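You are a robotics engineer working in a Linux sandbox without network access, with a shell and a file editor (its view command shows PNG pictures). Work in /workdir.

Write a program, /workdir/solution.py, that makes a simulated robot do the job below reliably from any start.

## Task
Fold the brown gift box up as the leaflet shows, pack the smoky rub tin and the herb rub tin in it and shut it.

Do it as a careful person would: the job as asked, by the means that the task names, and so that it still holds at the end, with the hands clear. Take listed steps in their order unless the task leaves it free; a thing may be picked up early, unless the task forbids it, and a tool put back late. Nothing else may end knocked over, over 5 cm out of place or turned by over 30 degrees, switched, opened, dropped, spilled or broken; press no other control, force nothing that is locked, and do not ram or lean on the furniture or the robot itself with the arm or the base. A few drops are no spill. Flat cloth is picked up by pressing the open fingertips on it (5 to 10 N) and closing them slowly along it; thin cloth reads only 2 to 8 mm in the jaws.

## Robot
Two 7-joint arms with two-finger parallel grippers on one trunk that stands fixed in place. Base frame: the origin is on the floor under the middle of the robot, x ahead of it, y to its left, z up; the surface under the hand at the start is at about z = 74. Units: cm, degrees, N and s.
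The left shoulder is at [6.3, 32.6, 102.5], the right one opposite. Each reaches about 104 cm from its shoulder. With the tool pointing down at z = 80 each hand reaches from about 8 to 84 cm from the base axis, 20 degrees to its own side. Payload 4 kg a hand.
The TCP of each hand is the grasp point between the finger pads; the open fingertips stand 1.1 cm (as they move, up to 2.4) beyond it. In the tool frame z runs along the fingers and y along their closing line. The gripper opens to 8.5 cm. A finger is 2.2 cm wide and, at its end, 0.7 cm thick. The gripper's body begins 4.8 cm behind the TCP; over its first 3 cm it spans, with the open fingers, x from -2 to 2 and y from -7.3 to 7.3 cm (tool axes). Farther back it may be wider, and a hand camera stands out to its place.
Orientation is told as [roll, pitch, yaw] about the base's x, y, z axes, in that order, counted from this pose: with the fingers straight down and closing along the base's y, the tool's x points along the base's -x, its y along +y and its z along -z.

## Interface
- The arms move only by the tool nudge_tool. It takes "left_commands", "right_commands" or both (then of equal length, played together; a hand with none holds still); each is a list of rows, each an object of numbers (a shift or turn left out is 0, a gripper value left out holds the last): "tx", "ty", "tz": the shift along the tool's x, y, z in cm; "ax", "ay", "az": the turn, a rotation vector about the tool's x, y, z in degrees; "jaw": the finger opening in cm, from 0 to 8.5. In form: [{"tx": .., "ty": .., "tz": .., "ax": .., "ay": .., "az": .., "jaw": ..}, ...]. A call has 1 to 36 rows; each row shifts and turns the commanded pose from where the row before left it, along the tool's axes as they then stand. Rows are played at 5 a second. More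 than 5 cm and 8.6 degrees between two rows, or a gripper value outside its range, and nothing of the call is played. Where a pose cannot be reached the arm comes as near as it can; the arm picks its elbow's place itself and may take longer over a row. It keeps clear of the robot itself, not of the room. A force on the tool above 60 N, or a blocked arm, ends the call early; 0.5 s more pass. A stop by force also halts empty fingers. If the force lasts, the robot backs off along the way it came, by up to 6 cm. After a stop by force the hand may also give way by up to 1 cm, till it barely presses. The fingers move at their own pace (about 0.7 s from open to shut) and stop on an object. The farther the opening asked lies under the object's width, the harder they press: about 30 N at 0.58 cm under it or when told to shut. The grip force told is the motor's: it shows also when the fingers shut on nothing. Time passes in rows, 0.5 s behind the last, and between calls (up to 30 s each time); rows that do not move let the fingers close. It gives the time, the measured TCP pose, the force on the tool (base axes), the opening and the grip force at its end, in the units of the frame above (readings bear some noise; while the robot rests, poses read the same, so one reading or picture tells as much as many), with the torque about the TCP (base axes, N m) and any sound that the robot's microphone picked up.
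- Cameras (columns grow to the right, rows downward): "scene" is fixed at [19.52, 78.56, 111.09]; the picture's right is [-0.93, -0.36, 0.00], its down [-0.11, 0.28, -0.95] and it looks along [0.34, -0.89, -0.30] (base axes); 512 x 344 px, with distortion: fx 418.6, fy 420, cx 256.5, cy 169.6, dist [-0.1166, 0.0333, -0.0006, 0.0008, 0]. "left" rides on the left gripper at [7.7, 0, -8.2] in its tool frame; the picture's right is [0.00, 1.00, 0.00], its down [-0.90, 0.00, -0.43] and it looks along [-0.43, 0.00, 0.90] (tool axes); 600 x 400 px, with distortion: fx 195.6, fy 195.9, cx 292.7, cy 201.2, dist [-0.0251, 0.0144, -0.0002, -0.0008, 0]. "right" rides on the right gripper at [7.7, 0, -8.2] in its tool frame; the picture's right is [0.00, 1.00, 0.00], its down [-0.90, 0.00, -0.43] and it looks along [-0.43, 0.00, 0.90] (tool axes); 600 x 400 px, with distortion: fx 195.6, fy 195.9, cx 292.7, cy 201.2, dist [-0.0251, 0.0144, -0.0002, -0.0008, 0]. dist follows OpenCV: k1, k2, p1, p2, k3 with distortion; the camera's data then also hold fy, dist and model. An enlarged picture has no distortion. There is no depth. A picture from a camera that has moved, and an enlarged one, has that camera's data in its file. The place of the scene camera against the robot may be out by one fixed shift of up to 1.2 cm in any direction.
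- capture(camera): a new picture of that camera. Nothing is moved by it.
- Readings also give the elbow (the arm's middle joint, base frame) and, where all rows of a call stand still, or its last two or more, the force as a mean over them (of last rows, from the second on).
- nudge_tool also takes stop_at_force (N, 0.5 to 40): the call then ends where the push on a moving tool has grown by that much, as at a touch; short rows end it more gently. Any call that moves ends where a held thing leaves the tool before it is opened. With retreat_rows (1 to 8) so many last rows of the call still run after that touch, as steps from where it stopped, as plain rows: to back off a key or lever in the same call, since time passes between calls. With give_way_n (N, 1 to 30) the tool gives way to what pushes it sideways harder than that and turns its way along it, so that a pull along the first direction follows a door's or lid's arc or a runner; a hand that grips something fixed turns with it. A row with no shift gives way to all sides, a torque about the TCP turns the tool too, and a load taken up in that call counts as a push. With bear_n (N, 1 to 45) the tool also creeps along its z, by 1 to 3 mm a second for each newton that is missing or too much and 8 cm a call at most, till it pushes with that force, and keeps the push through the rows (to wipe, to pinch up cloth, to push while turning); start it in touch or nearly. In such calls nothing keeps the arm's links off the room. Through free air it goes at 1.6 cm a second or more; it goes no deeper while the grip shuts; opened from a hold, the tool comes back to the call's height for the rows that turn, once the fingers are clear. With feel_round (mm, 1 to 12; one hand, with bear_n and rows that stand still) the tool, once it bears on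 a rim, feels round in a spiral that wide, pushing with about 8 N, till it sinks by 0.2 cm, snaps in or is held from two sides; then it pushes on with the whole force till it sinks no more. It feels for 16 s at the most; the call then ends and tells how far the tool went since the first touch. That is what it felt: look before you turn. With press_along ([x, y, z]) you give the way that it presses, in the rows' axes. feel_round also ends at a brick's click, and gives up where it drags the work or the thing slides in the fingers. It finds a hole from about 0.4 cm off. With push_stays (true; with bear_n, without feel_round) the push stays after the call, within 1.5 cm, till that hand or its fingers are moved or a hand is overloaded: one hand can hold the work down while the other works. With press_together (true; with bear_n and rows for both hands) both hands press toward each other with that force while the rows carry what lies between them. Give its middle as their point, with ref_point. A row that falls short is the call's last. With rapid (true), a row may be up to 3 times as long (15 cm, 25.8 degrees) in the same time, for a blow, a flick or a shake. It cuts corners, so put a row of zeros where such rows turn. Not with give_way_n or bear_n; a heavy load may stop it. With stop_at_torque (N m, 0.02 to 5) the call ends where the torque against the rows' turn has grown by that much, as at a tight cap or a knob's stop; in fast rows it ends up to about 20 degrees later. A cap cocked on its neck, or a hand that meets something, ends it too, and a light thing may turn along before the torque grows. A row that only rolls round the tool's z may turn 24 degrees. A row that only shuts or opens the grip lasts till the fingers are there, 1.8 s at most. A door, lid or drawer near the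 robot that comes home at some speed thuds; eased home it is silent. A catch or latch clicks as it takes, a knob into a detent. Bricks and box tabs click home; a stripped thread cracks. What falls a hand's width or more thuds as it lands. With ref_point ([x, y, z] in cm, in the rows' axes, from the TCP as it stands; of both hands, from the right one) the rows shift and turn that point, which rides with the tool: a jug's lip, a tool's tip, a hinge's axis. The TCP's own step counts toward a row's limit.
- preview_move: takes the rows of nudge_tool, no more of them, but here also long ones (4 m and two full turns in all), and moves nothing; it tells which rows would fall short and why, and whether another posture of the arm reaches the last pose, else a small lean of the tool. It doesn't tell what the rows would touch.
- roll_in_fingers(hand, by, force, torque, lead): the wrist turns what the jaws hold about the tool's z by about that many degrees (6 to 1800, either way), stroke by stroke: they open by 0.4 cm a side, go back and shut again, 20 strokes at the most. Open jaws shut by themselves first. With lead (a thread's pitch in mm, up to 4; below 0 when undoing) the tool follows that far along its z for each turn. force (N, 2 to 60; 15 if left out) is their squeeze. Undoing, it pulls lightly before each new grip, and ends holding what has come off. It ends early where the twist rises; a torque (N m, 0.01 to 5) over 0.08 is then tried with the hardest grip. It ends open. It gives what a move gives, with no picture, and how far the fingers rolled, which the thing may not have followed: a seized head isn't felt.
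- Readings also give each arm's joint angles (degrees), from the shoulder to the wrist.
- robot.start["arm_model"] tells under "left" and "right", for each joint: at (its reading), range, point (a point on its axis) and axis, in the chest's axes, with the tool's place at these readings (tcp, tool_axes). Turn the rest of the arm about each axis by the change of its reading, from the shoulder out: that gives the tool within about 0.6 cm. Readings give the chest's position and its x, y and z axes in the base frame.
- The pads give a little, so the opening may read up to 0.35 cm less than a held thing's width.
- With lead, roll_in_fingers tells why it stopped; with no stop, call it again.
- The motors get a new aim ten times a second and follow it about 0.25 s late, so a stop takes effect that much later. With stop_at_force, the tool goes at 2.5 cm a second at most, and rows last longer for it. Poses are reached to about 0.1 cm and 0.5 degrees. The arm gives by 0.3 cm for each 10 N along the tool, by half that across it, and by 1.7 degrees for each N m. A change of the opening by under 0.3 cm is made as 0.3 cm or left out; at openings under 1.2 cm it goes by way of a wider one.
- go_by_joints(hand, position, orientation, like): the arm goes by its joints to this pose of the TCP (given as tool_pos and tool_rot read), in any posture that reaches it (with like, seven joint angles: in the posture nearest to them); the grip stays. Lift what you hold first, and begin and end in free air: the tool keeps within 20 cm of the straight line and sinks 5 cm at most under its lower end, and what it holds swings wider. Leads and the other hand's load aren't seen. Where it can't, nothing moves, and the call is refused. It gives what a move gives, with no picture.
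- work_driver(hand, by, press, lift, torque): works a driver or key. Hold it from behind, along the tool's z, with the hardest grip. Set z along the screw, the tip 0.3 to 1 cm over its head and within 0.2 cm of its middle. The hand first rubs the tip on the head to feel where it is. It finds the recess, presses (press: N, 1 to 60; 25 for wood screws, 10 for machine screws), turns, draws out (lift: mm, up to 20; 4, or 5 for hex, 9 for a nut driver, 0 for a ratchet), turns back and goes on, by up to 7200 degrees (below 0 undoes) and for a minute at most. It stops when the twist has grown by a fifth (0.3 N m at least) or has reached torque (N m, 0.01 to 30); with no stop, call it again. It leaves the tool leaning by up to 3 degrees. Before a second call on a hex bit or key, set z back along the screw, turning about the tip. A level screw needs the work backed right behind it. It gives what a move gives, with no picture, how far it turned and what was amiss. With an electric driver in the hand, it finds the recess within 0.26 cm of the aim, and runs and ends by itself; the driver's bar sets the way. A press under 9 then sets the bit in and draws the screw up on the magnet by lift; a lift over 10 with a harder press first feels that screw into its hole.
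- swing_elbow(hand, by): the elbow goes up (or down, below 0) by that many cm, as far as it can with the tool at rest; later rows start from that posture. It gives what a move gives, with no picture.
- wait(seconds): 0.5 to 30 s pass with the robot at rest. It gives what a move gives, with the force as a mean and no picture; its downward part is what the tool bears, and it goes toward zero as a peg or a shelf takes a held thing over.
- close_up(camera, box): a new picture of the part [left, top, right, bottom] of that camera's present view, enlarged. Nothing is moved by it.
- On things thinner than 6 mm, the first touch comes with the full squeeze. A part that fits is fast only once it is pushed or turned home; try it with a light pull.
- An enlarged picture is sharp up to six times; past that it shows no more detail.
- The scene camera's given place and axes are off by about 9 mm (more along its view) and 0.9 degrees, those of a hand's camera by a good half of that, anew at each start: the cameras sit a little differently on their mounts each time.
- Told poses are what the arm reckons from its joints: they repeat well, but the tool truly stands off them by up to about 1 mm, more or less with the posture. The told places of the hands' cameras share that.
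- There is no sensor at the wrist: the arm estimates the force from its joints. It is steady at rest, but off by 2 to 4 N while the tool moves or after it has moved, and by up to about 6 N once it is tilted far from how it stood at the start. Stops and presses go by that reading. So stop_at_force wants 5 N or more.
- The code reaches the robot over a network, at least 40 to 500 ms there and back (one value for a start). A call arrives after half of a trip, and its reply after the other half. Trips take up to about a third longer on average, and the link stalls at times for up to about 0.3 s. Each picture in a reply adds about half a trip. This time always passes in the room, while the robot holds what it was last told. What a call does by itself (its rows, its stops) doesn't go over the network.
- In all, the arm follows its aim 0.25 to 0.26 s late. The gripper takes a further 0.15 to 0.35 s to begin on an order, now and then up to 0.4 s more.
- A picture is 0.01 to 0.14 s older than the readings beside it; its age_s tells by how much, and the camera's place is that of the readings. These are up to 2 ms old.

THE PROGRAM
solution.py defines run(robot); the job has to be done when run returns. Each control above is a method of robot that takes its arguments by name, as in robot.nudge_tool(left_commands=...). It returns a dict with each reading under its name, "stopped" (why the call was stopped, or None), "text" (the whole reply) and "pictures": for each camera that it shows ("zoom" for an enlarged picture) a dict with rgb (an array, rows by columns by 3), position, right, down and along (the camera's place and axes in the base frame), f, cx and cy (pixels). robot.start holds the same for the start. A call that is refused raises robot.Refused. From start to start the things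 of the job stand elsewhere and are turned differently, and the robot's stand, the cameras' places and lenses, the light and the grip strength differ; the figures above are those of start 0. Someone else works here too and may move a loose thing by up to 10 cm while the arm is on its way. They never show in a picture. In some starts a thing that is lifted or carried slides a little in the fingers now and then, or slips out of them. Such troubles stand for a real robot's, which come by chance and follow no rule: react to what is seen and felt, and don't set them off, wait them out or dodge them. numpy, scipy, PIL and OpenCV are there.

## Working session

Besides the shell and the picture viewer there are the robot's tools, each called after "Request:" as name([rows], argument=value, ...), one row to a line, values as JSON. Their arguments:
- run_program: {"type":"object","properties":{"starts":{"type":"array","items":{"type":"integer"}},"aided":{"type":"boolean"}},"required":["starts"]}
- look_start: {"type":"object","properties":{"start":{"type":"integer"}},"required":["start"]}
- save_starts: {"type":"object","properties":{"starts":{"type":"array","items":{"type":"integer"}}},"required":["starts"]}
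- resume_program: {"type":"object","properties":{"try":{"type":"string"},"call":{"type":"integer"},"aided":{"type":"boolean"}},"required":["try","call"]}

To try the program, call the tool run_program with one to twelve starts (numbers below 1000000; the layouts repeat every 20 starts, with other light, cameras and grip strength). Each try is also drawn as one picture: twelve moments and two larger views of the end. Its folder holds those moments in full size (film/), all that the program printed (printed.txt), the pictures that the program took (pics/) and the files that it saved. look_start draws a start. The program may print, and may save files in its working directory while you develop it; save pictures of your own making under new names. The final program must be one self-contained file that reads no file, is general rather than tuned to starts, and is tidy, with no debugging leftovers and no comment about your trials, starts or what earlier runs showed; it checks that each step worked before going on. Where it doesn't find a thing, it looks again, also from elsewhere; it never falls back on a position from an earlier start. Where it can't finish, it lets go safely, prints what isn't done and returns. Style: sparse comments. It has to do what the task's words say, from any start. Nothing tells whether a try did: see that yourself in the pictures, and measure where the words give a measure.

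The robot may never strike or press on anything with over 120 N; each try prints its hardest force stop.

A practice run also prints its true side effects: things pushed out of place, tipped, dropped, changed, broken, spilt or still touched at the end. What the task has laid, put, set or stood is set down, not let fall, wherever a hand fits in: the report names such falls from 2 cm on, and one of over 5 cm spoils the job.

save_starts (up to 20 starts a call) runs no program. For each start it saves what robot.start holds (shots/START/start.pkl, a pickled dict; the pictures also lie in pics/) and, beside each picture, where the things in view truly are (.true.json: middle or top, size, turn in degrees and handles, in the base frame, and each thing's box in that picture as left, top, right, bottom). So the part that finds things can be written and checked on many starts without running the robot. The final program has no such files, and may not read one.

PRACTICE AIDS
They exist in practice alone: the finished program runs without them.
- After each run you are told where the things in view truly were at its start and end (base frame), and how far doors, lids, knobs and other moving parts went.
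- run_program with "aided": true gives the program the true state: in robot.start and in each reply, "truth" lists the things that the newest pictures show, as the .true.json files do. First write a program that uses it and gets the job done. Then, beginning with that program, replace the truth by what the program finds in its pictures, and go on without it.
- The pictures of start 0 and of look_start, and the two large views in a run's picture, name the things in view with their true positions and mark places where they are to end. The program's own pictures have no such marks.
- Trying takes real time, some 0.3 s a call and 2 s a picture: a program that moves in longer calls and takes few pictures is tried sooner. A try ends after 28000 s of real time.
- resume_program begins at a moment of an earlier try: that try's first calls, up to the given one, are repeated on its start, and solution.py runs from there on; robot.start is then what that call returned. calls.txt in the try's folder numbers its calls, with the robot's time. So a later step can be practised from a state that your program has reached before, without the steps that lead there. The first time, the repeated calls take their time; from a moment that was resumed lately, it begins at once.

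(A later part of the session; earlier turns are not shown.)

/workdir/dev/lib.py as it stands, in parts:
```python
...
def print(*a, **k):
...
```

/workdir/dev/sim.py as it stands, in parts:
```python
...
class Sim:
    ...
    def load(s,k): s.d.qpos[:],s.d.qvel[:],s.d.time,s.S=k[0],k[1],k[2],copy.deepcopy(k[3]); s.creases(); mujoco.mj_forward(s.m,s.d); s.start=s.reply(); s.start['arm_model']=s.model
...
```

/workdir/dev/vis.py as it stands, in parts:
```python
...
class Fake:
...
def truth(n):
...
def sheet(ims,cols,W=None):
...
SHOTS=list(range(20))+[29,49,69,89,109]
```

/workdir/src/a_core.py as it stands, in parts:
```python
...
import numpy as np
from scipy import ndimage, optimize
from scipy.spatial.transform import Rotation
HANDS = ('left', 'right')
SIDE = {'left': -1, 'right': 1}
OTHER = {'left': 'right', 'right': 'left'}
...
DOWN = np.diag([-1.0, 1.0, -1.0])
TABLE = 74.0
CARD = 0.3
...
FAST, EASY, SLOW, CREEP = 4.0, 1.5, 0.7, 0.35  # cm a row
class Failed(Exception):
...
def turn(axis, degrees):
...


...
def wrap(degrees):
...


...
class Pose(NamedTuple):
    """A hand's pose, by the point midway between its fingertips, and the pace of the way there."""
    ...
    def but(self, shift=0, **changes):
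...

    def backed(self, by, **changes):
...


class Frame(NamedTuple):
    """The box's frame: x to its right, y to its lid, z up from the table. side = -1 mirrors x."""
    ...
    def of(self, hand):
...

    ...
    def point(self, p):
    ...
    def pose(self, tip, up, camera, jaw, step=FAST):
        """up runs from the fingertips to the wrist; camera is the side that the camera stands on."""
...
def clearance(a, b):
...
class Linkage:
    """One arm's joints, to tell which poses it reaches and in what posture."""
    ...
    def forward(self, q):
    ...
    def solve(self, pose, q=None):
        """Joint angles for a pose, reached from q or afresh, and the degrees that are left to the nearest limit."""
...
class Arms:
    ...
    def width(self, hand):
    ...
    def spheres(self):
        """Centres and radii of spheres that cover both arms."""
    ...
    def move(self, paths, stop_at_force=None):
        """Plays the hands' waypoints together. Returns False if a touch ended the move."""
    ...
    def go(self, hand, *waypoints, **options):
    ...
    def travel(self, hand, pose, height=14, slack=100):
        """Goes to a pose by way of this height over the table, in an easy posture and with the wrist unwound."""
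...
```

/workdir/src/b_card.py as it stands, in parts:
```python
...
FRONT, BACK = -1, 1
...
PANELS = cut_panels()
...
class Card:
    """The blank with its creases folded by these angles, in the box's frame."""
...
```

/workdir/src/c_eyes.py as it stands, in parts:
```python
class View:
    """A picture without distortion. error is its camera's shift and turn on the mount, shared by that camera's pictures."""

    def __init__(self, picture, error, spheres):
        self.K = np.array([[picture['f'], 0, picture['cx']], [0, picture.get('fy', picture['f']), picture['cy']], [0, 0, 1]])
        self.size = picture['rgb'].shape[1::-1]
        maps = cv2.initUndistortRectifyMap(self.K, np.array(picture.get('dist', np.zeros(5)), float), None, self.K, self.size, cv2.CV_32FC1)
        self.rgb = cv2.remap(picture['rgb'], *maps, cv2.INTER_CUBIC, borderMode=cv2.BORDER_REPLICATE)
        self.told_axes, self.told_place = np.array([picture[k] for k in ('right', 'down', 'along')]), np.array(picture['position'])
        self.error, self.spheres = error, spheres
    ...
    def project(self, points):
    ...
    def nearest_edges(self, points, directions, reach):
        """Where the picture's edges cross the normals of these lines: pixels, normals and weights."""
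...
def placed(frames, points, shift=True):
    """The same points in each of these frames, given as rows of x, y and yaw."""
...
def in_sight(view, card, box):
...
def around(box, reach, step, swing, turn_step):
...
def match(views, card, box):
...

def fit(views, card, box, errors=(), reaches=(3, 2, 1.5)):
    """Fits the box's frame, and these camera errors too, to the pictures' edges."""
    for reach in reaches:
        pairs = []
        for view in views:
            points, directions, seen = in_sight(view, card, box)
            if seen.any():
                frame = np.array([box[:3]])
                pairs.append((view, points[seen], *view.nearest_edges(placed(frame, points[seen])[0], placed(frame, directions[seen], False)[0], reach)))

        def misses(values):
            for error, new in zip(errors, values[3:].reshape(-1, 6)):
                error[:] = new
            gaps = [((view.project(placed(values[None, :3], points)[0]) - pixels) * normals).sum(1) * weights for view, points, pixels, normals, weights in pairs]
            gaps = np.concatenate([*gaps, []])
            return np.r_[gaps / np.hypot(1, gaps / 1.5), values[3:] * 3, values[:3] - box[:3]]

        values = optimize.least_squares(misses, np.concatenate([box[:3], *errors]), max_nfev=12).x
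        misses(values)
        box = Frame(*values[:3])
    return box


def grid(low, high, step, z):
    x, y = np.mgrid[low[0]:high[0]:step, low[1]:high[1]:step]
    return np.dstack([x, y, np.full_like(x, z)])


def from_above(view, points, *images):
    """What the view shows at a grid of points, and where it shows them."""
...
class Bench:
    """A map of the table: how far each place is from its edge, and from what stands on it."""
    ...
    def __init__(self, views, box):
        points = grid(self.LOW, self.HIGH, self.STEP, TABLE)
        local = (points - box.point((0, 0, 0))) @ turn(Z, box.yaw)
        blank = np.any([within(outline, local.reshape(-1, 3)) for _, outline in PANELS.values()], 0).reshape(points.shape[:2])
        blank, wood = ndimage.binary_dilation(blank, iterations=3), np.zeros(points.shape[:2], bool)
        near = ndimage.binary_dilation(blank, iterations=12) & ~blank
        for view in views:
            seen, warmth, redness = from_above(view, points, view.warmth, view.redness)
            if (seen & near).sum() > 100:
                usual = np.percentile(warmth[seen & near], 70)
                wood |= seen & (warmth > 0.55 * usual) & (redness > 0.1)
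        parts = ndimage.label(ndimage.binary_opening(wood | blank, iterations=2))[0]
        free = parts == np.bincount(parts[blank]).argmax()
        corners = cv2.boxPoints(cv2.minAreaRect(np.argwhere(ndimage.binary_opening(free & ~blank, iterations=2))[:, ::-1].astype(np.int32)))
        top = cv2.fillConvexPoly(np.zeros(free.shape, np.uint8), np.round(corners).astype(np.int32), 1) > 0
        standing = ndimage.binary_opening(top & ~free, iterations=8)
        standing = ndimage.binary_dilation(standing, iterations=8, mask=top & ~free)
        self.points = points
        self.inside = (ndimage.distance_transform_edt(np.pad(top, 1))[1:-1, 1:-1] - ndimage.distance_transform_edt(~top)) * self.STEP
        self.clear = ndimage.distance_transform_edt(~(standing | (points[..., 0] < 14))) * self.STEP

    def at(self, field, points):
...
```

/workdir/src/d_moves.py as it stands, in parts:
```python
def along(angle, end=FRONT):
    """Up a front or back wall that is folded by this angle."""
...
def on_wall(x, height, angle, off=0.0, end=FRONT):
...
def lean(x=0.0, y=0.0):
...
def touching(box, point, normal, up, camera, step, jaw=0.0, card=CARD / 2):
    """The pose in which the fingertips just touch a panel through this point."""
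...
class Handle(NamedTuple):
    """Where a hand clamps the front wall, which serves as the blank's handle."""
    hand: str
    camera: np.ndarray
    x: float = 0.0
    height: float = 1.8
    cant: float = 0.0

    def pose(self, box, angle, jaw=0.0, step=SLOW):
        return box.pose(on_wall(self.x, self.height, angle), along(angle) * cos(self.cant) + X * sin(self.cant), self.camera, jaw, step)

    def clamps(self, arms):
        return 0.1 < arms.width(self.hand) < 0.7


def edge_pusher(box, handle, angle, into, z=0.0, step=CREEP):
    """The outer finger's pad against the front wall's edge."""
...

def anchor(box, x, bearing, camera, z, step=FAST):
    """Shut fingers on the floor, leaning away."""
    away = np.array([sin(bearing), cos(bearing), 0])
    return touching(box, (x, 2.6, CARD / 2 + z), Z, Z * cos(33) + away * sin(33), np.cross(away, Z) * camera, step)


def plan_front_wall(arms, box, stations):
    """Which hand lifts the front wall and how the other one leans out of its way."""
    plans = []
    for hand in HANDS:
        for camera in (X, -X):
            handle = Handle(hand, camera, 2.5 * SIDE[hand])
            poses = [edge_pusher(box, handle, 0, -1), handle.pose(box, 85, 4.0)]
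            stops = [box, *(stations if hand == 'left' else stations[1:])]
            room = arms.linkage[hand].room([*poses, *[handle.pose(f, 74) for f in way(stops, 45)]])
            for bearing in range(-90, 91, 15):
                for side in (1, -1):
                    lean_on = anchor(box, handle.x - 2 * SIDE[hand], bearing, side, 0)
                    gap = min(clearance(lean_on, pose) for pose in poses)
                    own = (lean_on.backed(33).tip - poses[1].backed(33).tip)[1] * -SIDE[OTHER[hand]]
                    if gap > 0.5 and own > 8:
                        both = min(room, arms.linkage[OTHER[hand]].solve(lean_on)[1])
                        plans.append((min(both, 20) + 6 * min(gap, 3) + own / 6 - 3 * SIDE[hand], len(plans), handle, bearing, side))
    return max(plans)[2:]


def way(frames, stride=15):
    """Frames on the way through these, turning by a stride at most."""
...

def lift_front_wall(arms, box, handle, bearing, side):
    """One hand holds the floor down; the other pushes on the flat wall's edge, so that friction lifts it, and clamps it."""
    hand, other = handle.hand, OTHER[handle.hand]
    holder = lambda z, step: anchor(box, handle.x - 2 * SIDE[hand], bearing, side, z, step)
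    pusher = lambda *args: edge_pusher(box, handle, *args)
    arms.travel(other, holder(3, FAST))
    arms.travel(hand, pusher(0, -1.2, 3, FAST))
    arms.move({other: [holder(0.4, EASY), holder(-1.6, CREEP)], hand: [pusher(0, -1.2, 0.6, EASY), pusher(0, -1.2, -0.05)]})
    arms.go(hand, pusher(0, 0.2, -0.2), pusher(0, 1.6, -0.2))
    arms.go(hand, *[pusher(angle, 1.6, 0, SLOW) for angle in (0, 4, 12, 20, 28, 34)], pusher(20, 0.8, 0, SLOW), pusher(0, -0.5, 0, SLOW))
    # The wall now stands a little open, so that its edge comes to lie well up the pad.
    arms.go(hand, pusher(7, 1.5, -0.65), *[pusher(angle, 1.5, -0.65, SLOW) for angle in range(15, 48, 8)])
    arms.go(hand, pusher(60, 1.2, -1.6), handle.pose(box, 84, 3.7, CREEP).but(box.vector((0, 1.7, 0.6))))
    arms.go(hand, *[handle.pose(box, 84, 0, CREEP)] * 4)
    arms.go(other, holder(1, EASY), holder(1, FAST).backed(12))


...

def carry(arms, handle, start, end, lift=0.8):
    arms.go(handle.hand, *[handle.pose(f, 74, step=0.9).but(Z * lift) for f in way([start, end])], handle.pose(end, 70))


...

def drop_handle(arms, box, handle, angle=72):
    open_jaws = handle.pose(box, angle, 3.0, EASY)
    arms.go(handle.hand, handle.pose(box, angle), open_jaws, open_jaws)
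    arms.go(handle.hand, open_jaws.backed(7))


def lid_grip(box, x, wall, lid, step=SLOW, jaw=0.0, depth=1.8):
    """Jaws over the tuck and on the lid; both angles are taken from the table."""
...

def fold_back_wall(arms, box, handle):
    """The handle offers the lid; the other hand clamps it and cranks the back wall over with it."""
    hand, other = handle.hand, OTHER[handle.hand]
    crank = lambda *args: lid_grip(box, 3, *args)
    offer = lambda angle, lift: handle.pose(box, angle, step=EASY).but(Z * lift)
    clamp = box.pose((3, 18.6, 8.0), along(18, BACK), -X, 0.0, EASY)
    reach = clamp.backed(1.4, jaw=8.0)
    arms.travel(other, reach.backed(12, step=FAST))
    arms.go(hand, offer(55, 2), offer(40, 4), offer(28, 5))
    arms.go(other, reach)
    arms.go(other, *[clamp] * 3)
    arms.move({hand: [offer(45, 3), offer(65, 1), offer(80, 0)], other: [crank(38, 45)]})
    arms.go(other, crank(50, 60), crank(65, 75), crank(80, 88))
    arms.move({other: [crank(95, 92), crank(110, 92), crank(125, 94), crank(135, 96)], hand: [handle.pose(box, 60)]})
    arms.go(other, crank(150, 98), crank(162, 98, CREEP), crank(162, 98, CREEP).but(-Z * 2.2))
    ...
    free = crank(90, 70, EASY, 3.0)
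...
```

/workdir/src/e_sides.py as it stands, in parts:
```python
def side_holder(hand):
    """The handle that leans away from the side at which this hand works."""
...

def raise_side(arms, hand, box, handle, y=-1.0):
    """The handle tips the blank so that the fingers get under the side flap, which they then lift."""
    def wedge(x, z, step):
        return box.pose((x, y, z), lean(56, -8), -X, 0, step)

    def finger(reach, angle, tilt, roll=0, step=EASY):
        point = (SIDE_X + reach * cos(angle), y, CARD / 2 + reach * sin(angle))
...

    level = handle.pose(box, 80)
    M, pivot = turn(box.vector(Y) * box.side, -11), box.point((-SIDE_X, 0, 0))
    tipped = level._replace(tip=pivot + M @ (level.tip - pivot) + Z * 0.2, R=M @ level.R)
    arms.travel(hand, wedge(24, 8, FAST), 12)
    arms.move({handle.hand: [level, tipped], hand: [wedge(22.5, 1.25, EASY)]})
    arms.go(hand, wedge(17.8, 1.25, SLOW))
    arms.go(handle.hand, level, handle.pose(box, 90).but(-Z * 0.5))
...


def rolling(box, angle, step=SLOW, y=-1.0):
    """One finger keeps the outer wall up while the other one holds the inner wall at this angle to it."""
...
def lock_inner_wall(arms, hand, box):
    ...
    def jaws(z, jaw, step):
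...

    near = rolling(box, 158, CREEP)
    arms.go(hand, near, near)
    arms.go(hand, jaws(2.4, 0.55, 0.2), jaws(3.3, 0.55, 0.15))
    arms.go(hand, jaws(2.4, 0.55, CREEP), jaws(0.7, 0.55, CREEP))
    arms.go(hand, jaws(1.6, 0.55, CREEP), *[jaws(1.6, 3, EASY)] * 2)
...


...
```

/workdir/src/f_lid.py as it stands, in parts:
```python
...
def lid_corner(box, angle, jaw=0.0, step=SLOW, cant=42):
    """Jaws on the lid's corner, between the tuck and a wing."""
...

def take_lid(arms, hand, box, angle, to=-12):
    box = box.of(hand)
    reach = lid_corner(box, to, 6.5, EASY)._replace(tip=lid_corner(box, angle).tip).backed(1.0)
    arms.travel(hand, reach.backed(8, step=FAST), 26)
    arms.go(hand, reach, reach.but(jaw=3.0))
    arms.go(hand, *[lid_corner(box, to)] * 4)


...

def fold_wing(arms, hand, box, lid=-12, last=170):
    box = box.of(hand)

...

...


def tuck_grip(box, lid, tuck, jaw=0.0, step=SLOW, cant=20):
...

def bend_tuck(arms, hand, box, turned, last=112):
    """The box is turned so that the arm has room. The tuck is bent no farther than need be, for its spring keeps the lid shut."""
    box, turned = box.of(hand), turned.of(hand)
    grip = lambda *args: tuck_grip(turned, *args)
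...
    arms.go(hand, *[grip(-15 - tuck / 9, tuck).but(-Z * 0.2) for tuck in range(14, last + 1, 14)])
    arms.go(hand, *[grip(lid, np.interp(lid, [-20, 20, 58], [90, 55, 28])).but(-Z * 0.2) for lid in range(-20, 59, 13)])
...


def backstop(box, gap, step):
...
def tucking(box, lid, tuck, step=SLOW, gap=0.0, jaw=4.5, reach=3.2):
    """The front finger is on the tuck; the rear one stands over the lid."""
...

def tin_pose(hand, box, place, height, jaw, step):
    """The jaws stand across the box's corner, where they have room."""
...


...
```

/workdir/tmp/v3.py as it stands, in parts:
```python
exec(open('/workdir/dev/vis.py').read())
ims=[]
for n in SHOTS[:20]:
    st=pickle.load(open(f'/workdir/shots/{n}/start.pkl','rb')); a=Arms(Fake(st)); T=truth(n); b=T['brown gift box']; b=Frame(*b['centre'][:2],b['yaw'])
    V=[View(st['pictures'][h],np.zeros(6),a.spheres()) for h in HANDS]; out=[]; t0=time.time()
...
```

View /workdir/tmp/a.png

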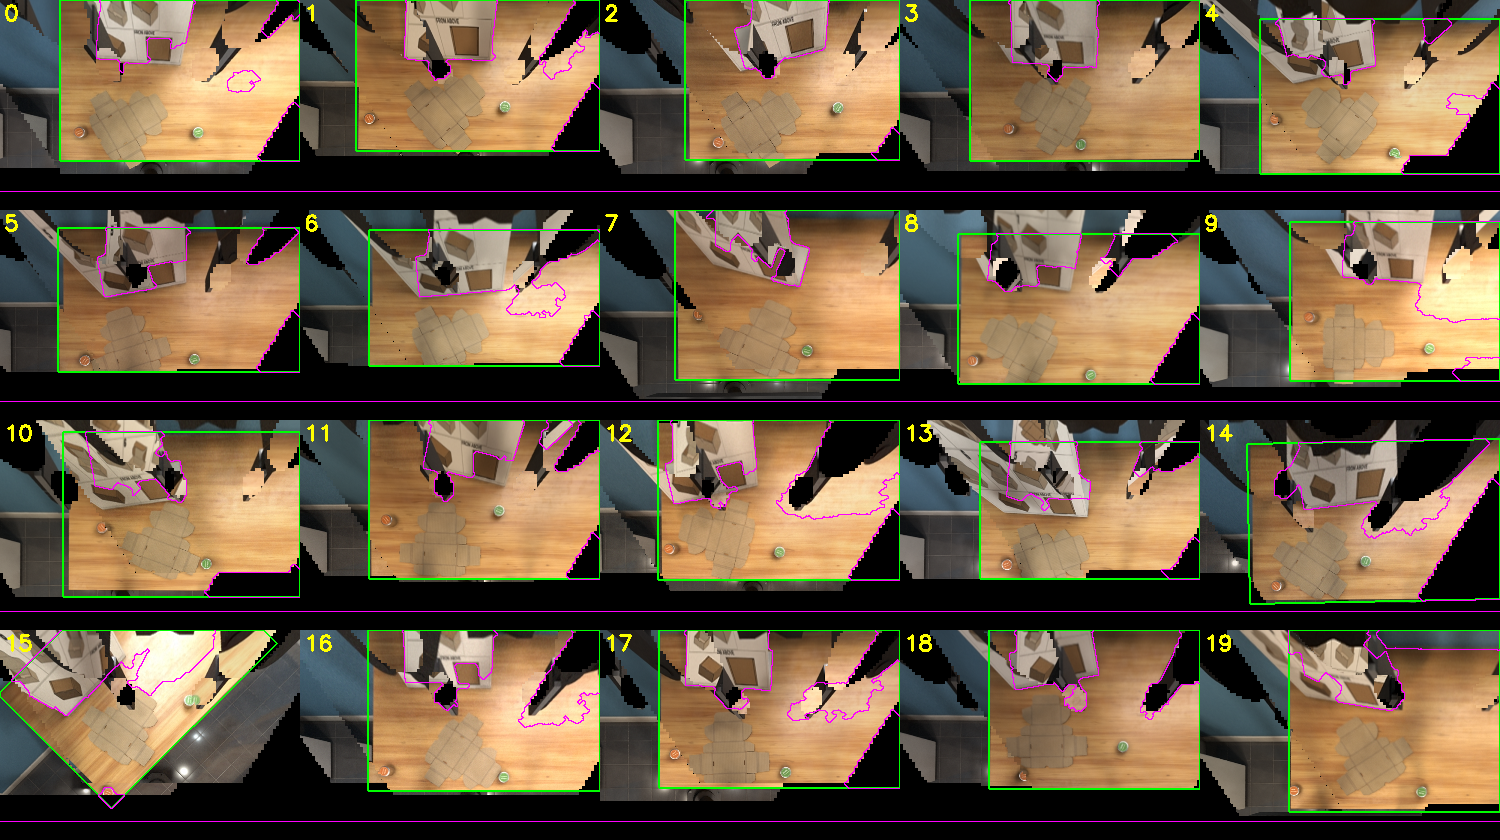

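```bash
cd /workdir
python3 - <<'E'
s=open('src/c_eyes.py').read()
i=s.index('def fit('); j=s.index('def grid(')
s=s[:i]+'''def scan(views, folds, box, name, low, high):
    """The angle at which a crease matches the pictures best."""
    return max(np.arange(low, high + 1, 5), key=lambda angle: match(views, Card({**folds, name: angle}), box))


def fit(views, box, folds, names=(), errors=(), reaches=(3, 2, 1.5)):
    """Fits the box's frame to the pictures' edges, and with it the named folds and the cameras' errors, in place."""
    for reach in reaches:
        card, frame, pairs = Card(folds), np.array([box[:3]]), []
        for view in views:
            points, directions, seen = in_sight(view, card, box)
            if seen.any():
                found = view.nearest_edges(placed(frame, points[seen])[0], placed(frame, directions[seen], False)[0], reach)
                pairs.append((view, seen, (points - card.points)[seen], *found))
        start = np.concatenate([box[:3], [folds[name] for name in names], *errors])
        usual = np.r_[start[:3 + len(names)], np.zeros(6 * len(errors))]
        firmness = np.r_[1, 1, 0.5, [0.2] * len(names), [3] * 6 * len(errors)]

        def misses(values):
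            folds.update(zip(names, values[3:]))
            for error, new in zip(errors, values[3 + len(names):].reshape(-1, 6)):
                error[:] = new
            points = (Card(folds) if names else card).points
            gaps = [((view.project(placed(values[None, :3], points[seen] + face)[0]) - pixels) * normals).sum(1) * weights
                    for view, seen, face, pixels, normals, weights in pairs]
            gaps = np.concatenate([*gaps, []])
            return np.r_[gaps / np.hypot(1, gaps / 1.5), (values - usual) * firmness]

        values = optimize.least_squares(misses, start, max_nfev=10).x
        misses(values)
        box = Frame(*values[:3])
    return box


'''+s[j:]
s=s.replace('''        blank, wood = ndimage.binary_dilation(blank, iterations=3), np.zeros(points.shape[:2], bool)
        near = ndimage.binary_dilation(blank, iterations=12) & ~blank
''','''        blank = ndimage.binary_dilation(blank, iterations=3)
        near, free = ndimage.binary_dilation(blank, iterations=12) & ~blank, blank.copy()
''').replace('''                usual = np.percentile(warmth[seen & near], 70)
                wood |= seen & (warmth > 0.55 * usual) & (redness > 0.1)
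        parts = ndimage.label(ndimage.binary_opening(wood | blank, iterations=2))[0]
        free = parts == np.bincount(parts[blank]).argmax()
''','''                wood = seen & (warmth > 0.45 * np.percentile(warmth[seen & near], 70)) & (redness > 0.05)
                free |= ndimage.binary_propagation(near, mask=ndimage.binary_opening(wood, iterations=2)) & wood
''')
open('src/c_eyes.py','w').write(s)

s=open('src/d_moves.py').read()
i=s.index('def plan_front_wall'); j=s.index('def lift_front_wall')
s=s[:i]+s[j:]
s=s.replace('''    holder = lambda z, step: anchor(box, handle.x - 2 * SIDE[hand], bearing, side, z, step)
    pusher = lambda *args: edge_pusher(box, handle, *args)
    arms.travel(other, holder(3, FAST))
    arms.travel(hand, pusher(0, -1.2, 3, FAST))
''','''    holder = lambda z, step: anchor(box, handle, bearing, side, z, step)
    pusher = lambda *args: edge_pusher(box, handle, *args)
''').replace("holder(-1.6, CREEP)","holder(-1.9, CREEP)")
s=s.replace("def anchor(box, x, bearing, camera, z, step=FAST):","def anchor(box, handle, bearing, camera, z, step=FAST):").replace("touching(box, (x, 2.6, CARD / 2 + z), Z,","touching(box, (handle.x / 5, 2.6, CARD / 2 + z), Z,")
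i=s.index('def carry('); j=s.index('def drop_handle')
s=s[:i]+'''def carry(arms, handle, frames):
    arms.go(handle.hand, *[handle.pose(frame, 74, step=0.9).but(Z * 0.8) for frame in frames], handle.pose(frames[-1], 70))


def over_handle(box, handle, angle):
    return handle.pose(box, max(angle, 76), 4.0)._replace(tip=box.point(on_wall(handle.x, handle.height + 1.2, angle) - Z * 1.2)).backed(6)


def take_handle(arms, box, handle, angle):
    arms.go(handle.hand, over_handle(box, handle, angle).backed(-6, step=EASY))
    arms.go(handle.hand, *[handle.pose(box, max(angle, 76))] * 4)


'''+s[j:]
i=s.index('def fold_back_wall')
s=s[:i]+'''def lid_reach(box):
    return box.pose((3, 18.6, 8.0), along(18, BACK), -X, 8.0, EASY).backed(1.4)


def clamp_lid(arms, box, handle):
    """The handle tips the blank, so that the other hand's jaws get round the lid."""
    hand, other = handle.hand, OTHER[handle.hand]
    reach = lid_reach(box.of(other))
    arms.travel(other, reach.backed(12, step=FAST))
    arms.go(hand, *[handle.pose(box, angle, step=EASY).but(Z * lift) for angle, lift in ((55, 2), (40, 4), (28, 5))])
    arms.go(other, reach)
    arms.go(other, *[reach.backed(-1.4, jaw=0.0)] * 3)


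def fold_back_wall(arms, box, handle):
    """The lid serves as the crank that folds the back wall far over."""
    hand, other = handle.hand, OTHER[handle.hand]
    crank = lambda *args: lid_grip(box.of(other), 3, *args)
    offer = lambda angle, lift: handle.pose(box, angle, step=EASY).but(Z * lift)
'''+s[s.index("    arms.move({hand: [offer(45, 3)"):]
open('src/d_moves.py','w').write(s)

s=open('src/e_sides.py').read()
i=s.index("    arms.go(hand, jaws(2.4, 0.55, CREEP), jaws(0.7")
s=s[:i]+'''    for depth in (0.7, 0.0, -0.6):
        arms.go(hand, jaws(depth, 0.55, CREEP))
        if 'click' in arms.heard:
            break
    home = arms.width(hand) < 1.2
    arms.go(hand, jaws(1.6, 0.55, CREEP), *[jaws(1.6, 3, EASY)] * 2)
    arms.go(hand, jaws(1.6, 3, EASY).backed(8))
    return home
'''
s=s.replace("    near = rolling(box, 158, CREEP)\n","    near, arms.heard = rolling(box, 158, CREEP), ''\n")
s=s.replace('''def raise_side(arms, hand, box, handle, y=-1.0):
    """The handle tips the blank so that the fingers get under the side flap, which they then lift."""
    def wedge(x, z, step):
        return box.pose((x, y, z), lean(56, -8), -X, 0, step)

''','''def wedge(box, x, z, step=FAST):
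    return box.pose((x, -1.0, z), lean(56, -8), -X, 0, step)


def raise_side(arms, hand, box, handle, y=-1.0):
    """The handle tips the blank so that the fingers get under the side flap, which they then lift."""
''').replace("wedge(24, 8, FAST)","wedge(box, 24, 8)").replace("wedge(22.5,","wedge(box, 22.5,").replace("wedge(17.8,","wedge(box, 17.8,")
s=s.replace('''    level = handle.pose(box, 80)
''','''    level = handle.pose(box, 90 if rigid else 80)
''').replace("def raise_side(arms, hand, box, handle, y=-1.0):","def raise_side(arms, hand, box, handle, rigid, y=-1.0):")
open('src/e_sides.py','w').write(s)

s=open('src/f_lid.py').read()
s=s.replace('''def take_lid(arms, hand, box, angle, to=-12):
    box = box.of(hand)
    reach = lid_corner(box, to, 6.5, EASY)._replace(tip=lid_corner(box, angle).tip).backed(1.0)
    arms.travel(hand, reach.backed(8, step=FAST), 26)
    arms.go(hand, reach, reach.but(jaw=3.0))
    arms.go(hand, *[lid_corner(box, to)] * 4)
''','''def over_lid(box, angle):
    return lid_corner(box, -12, 6.5, FAST)._replace(tip=lid_corner(box, angle).tip).backed(9)


def take_lid(arms, hand, box, angle):
    reach = over_lid(box.of(hand), angle).backed(-8, step=EASY)
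    arms.go(hand, reach, reach.but(jaw=3.0))
    arms.go(hand, *[lid_corner(box.of(hand), -12)] * 4)
''').replace("lid=-12, last=170","lid=-12, last=172")
s=s.replace('''def bend_tuck(arms, hand, box, turned, last=112):
    """The box is turned so that the arm has room. The tuck is bent no farther than need be, for its spring keeps the lid shut."""
    box, turned = box.of(hand), turned.of(hand)
    grip = lambda *args: tuck_grip(turned, *args)
    arms.go(hand, *[lid_corner(f.of(hand), -12).but(Z * 0.3) for f in way([box, turned], 10)], lid_corner(turned, -12))
    loose = lid_corner(turned, -15, 1.8, EASY)
    arms.go(hand, loose, loose, grip(-15, 0, 1.8))
    arms.go(hand, *[grip(-15, 0)] * 3)
''','''def carry_by_lid(arms, hand, frames):
    arms.go(hand, *[lid_corner(frame.of(hand), -12).but(Z * 0.3) for frame in frames], lid_corner(frames[-1].of(hand), -12))


def take_tuck(arms, hand, box):
    loose = lid_corner(box.of(hand), -15, 1.8, EASY)
    arms.go(hand, loose, loose, tuck_grip(box.of(hand), -15, 0, 1.8))
    arms.go(hand, *[tuck_grip(box.of(hand), -15, 0)] * 3)


def bend_tuck(arms, hand, box, last=112):
    """The tuck is bent no farther than need be, for its spring keeps the lid shut. Then it draws the lid half down."""
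    grip = lambda *args: tuck_grip(box.of(hand), *args)
''')
i=s.index('def tin_pose')
s=s[:i]+'''def tin_grip(hand, place, height, jaw, step=FAST):
    """The jaws stand aslant, as they have room only across the box's corner."""
    return Pose(np.array([*place[:2], TABLE + height]), turn(Z, -SIDE[hand] * 48) @ DOWN, jaw, step)


def take_tin(arms, hand, place):
    arms.go(hand, tin_grip(hand, place, 4, 8), tin_grip(hand, place, 0.8, 8, EASY))
    arms.go(hand, *[tin_grip(hand, place, 0.8, 4.3, EASY)] * 3)


def holds_tin(arms, hand):
    return 4.65 < arms.width(hand) < 5.4


def set_tin(arms, hand, place, floor, jaw):
    arms.go(hand, tin_grip(hand, place, floor + 2, 4.3, EASY), tin_grip(hand, place, floor + 0.75, 4.3, CREEP))
    arms.go(hand, *[tin_grip(hand, place, floor + 0.75, jaw, EASY)] * 3)
    arms.go(hand, tin_grip(hand, place, 9, jaw, EASY))
'''
open('src/f_lid.py','w').write(s)
E
cat > src/g_plan.py <<'E'


STANDING = {'front wall': 70, 'back wall': 87, 'lid': -25, 'left back ear': -39, 'right back ear': -39}
TRAY = {'front wall': 90, 'back wall': 90, 'lid': -27,
        **{f'{hand} {name}': angle for hand in HANDS
           for name, angle in (('outer wall', 90), ('wall top', 79), ('inner wall', 100), ('front ear', 90), ('back ear', 90))}}


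class Plan(NamedTuple):
    """Who lifts the front wall and how, and the places to which the blank is carried for its back wall, sides and lid."""
    handle: Handle
    bearing: float
    camera: int
    to_back: list
    to_sides: list
    closer: str
    to_lid: list
    parking: dict


def stretch(arms, hand, poses):
    """By how much these poses are too far from the shoulder or too near to it."""
    shoulder = arms.linkage[hand].forward(Linkage.EASY_POSTURE)[2][1]
    reach = np.linalg.norm([pose.tcp - pose.R[:, 2] * 31 - shoulder for pose in poses], axis=1)
    return max(0, reach.max() - 67, 31 - reach.min())


def free_frames(bench, card, frames):
    """In which frames the floor lies on the table and the card is clear of what else stands there."""
    return ((bench.at(bench.inside, placed(frames, PANELS['floor'][1])).min(1) > 1)
            & (bench.at(bench.clear, placed(frames, card.points[::3])).min(1) > 1.5))


def station(bench, card, wish, strain):
    """The free frame near the one wished for in which the arms work with ease."""
    frames = around(wish, 26, 2, 0, 1)
    frames = frames[free_frames(bench, card, frames)]
    away = np.hypot(frames[:, 0] - wish.x, (frames[:, 1] - wish.y) / 2)
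    best = math.inf, None
    for i in np.argsort(away):
        if away[i] < best[0]:
            best = min(best, (away[i] + 3 * strain(Frame(*frames[i])), Frame(*frames[i])), key=lambda one: one[0])
    return best


def route(bench, card, start, end):
    """Frames from start to end, moved aside wherever the card would sweep over something."""
    swing = wrap(end.yaw - start.yaw)
    n = math.ceil(max(abs(swing) / 8, math.dist(start[:2], end[:2]) / 2.5, 1))
    frames, aside = [start], np.zeros(2)
    for t in np.arange(1, n) / n:
        straight = Frame(start.x + (end.x - start.x) * t, start.y + (end.y - start.y) * t, start.yaw + swing * t)
        near = around(straight, 12, 1, 0, 1)
        near = near[free_frames(bench, card, near)]
        if len(near):
            shifts = near[:, :2] - straight[:2]
            aside = shifts[(np.linalg.norm(shifts, axis=1) + np.linalg.norm(shifts - aside, axis=1) / 2).argmin()]
        frames.append(Frame(straight.x + aside[0], straight.y + aside[1], straight.yaw))
    return frames + [end]


def plan_lift(arms, hand, frames):
    """How this hand takes the front wall, and how the other one leans out of its way."""
    box, other, plans = frames[0], OTHER[hand], []
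    for camera in (X, -X):
        handle = Handle(hand, camera, 2.5 * SIDE[hand])
        poses = [edge_pusher(box, handle, 0, -1), handle.pose(box, 85, 4.0)]
        room = arms.linkage[hand].room([*poses, *[handle.pose(frame, 74) for frame in frames[::2]]])
        for bearing in range(-90, 91, 15):
            for side in (1, -1):
                holder = anchor(box, handle, bearing, side, 0)
                gap = min(clearance(holder, pose) for pose in poses)
                apart = (holder.backed(33).tip - poses[1].backed(33).tip)[1] * SIDE[hand]
                if gap > 0.5 and apart > 8:
                    both = min(room, arms.linkage[other].solve(holder)[1])
                    plans.append((min(both, 20) + 6 * min(gap, 3) + apart / 6, handle, bearing, side))
    return max(plans, key=lambda one: one[0], default=(-math.inf, None, 0, 0))


def plan_parking(arms, bench, tins, swept):
    """New places for the tins that lie where the card will sweep, and how far they go; None if there is no room."""
    places = bench.points[::2, ::2].reshape(-1, 3)
    places = places[(bench.at(bench.inside, places) > 4.5) & (bench.at(bench.clear, places) > 8)]
    distance = spatial.cKDTree(swept[:, :2]).query
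    places, parking = places[distance(places[:, :2])[0] > 6.5], {}
    for name, place in tins.items():
        if distance(place[:2])[0] < 5.5:
            others = [parking.get(other, tins[other]) for other in tins if other != name]
            hand = tin_hand(tins, name)
            for near in places[np.argsort(np.linalg.norm(places - place, axis=1))]:
                if all(math.dist(near[:2], other[:2]) > 11 for other in others) and stretch(arms, hand, [tin_grip(hand, near, 0, 8)]) == 0:
                    parking[name] = near
                    break
            else:
                return None
    return parking


def tin_hand(tins, name):
    return 'left' if tins[name][1] >= max(place[1] for place in tins.values()) else 'right'


def make_plan(arms, bench, box, tins):
    flat, standing, tray = Card({'front wall': 70}), Card(STANDING), Card(TRAY)

    def back_strain(hand, frame):
        handle, crank = Handle(hand, X, 2.5 * SIDE[hand]), frame.of(OTHER[hand])
        return (stretch(arms, hand, [handle.pose(frame, angle) for angle in (28, 135)])
                + stretch(arms, OTHER[hand], [lid_reach(crank).backed(12), lid_grip(crank, 3, 162, 98), lid_grip(crank, 3, 90, 70).backed(9)]))

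    def side_strain(frame):
        return sum(stretch(arms, hand, [wedge(frame.of(hand), 24, 1), rolling(frame.of(hand), 150), over_lid(frame.of(hand), -27),
                                        side_holder(OTHER[hand]).pose(frame.of(OTHER[hand]), 76)]) for hand in HANDS)

    def lid_strain(hand, frame):
        return (stretch(arms, hand, [lid_corner(frame.of(hand), -12), tuck_grip(frame.of(hand), 58, 28), tucking(frame.of(OTHER[hand]), 67, 113)])
                + stretch(arms, OTHER[hand], [backstop(frame.of(OTHER[hand]), 0, FAST)]))

    closings = [(*station(bench, tray, Frame(46, -21 * SIDE[hand], 270 + 45 * SIDE[hand]), lambda f: lid_strain(hand, f)), hand) for hand in HANDS]
    _, closing, closer = min(closings, key=lambda one: one[0] - SIDE[one[2]])
    plans = []
    for shift in (0, 5, 10, 15):
        side_cost, sides = station(bench, standing, Frame(48, -2 - shift, 270), side_strain)
        for hand in HANDS:
            back_cost, back = station(bench, flat, Frame(44, -4 * SIDE[hand] - shift, 270 + 78 * SIDE[hand]), lambda f: back_strain(hand, f))
            if not (back and sides and closing):
                continue
            to_back, to_sides = route(bench, flat, box, back), route(bench, standing, back, sides)
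            lanes = grid((-37, -8), (37, 6), 2, 0).reshape(-1, 3)
            swept = [placed(np.array(frames)[:, :3], points[::2]).reshape(-1, 3)
                     for frames, points in (([box], Card({}).points), (to_back, flat.points), (to_sides, standing.points), ([sides], lanes))]
            parking = plan_parking(arms, bench, tins, np.concatenate(swept))
            ease, handle, bearing, camera = plan_lift(arms, hand, to_back + to_sides)
            if handle and parking is not None:
                cost = side_cost + back_cost + shift / 2 + 4 * len(parking) + abs(wrap(back.yaw - box.yaw)) / 10 - ease
                plans.append((cost, Plan(handle, bearing, camera, to_back, to_sides, closer, route(bench, tray, sides, closing), parking)))
    if not plans:
        raise Failed('there is no room on the table to fold the box')
    return min(plans, key=lambda one: one[0])[1]
E
sed -i 's/from scipy import ndimage, optimize/from scipy import ndimage, optimize, spatial/' src/a_core.py
cat > tmp/p1.py <<'E'
exec(open('/workdir/dev/vis.py').read())
ims=[]
for n in SHOTS[:20]:
    st=pickle.load(open(f'/workdir/shots/{n}/start.pkl','rb')); a=Arms(Fake(st)); T=truth(n); b=T['brown gift box']; b=Frame(*b['centre'][:2],b['yaw'])
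    V=[View(st['pictures'][h],np.zeros(6),a.spheres()) for h in HANDS]; t0=time.time()
    tins={k:np.array(T[k+' rub tin']['centre']) for k in ('smoky','herb')}
    B=Bench(V,b); im=np.zeros((*B.inside.shape,3),np.uint8)
    for v in V:
        s,rgb=from_above(v,B.points,v.rgb); im[s]=rgb[s]
    im[np.abs(B.inside)<.6]=(0,255,0); im[(B.clear>0)&(B.clear<.8)]=(255,0,255)
    cell=lambda p:tuple(np.round((np.array(p[:2])-B.LOW)/B.STEP).astype(int)[::-1])
    try:
        P=make_plan(a,B,b,tins); r=lambda f:np.round(f[:3]).astype(int)
        print(n,round(b.yaw%360),P.handle.hand,int(P.handle.camera[0]),P.bearing,P.camera,round(plan_lift(a,P.handle.hand,P.to_back+P.to_sides)[0]),r(P.to_back[-1]),r(P.to_sides[-1]),P.closer,r(P.to_lid[-1]),{k:np.round(v[:2]).tolist() for k,v in P.parking.items()},round(time.time()-t0))
        for f,c,col in ((P.to_back[-1],Card({'front wall':70}),(0,0,255)),(P.to_sides[-1],Card(STANDING),(255,255,255)),(P.to_lid[-1],Card(TRAY),(0,0,0))):
            for p in placed(np.array([f[:3]]),c.points)[0]: cv2.circle(im,cell(p),0,col)
        for k,p in P.parking.items(): cv2.arrowedLine(im,cell(tins[k]),cell(p),(255,0,0),1)
    except Failed as e: print(n,e)
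    ims.append(cv2.putText(im[::-1,::-1].copy(),str(n),(4,20),0,.7,(255,255,0),2))
sheet(ims,5)
E
python3 tmp/p1.py
```

```text
0 210 left 1 30 1 34 [ 44   4 192] [ 48  -2 270] right [ 46 -21 315] {'smoky': [59.0, 32.0], 'herb': [59.0, -28.0]} 2
1 221 left 1 30 -1 34 [ 46   6 192] [ 48  -2 270] right [ 46 -21 315] {'smoky': [59.0, 33.0], 'herb': [59.0, -32.0]} 2
2 212 left 1 30 -1 34 [ 44   4 192] [ 48  -2 270] right [ 46 -21 315] {'smoky': [62.0, 23.0]} 2
3 330 right -1 -30 1 34 [ 44  -4 348] [ 48  -2 270] right [ 46 -21 315] {'smoky': [59.0, 25.0], 'herb': [37.0, -43.0]} 3
4 321 right -1 -30 1 34 [ 44  -4 348] [ 48  -2 270] right [ 46 -21 315] {'smoky': [59.0, 32.0]} 2
5 288 right -1 -45 1 29 [ 44  -4 348] [ 48  -2 270] right [ 46 -21 315] {'smoky': [59.0, 27.0]} 2
6 204 left 1 30 1 34 [ 44   4 192] [ 48  -2 270] right [ 46 -21 315] {} 2
7 246 left 1 45 -1 33 [ 44   4 192] [ 48  -2 270] right [ 46 -21 315] {'smoky': [59.0, 25.0], 'herb': [37.0, -43.0]} 2
8 333 right -1 -15 1 34 [ 44  -4 348] [ 48  -2 270] right [ 46 -21 315] {} 2
9 179 left 1 15 -1 33 [ 44   4 192] [ 48  -2 270] right [ 46 -21 315] {'smoky': [66.0, 19.0]} 2
10 250 left 1 45 -1 33 [ 44   4 192] [ 48  -2 270] right [ 46 -21 315] {'smoky': [59.0, 25.0], 'herb': [42.0, -44.0]} 2
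11 268 left 1 60 -1 29 [ 44   4 192] [ 48  -2 270] right [ 46 -21 315] {'smoky': [59.0, 25.0]} 2
12 345 right -1 -30 1 34 [ 44  -4 348] [ 48  -2 270] right [ 46 -21 315] {'smoky': [59.0, 36.0], 'herb': [37.0, -43.0]} 2
13 199 left 1 15 1 34 [ 44   4 192] [ 48  -2 270] right [ 46 -23 315] {'smoky': [59.0, 25.0]} 2
14 236 left 1 45 1 5 [ 42   6 192] [ 48   2 270] left [ 46  21 225] {'smoky': [59.0, 30.0], 'herb': [37.0, -39.0]} 2
15 234 left 1 45 1 33 [ 46   4 192] [ 48   0 270] left [ 46  21 225] {} 3
16 146 left -1 -15 1 32 [ 44   4 192] [ 48  -2 270] right [ 46 -21 315] {'smoky': [59.0, 26.0], 'herb': [37.0, -43.0]} 2
17 272 right -1 -60 1 32 [ 44  -4 348] [ 48  -2 270] right [ 46 -21 315] {'smoky': [59.0, 32.0], 'herb': [59.0, -27.0]} 2
18 271 right -1 -60 1 32 [ 44  -4 348] [ 48  -2 270] right [ 46 -21 315] {'smoky': [70.0, 20.0], 'herb': [50.0, -44.0]} 2
19 304 right -1 -45 1 15 [ 44  -4 348] [ 48  -2 270] right [ 46 -21 315] {} 2
```

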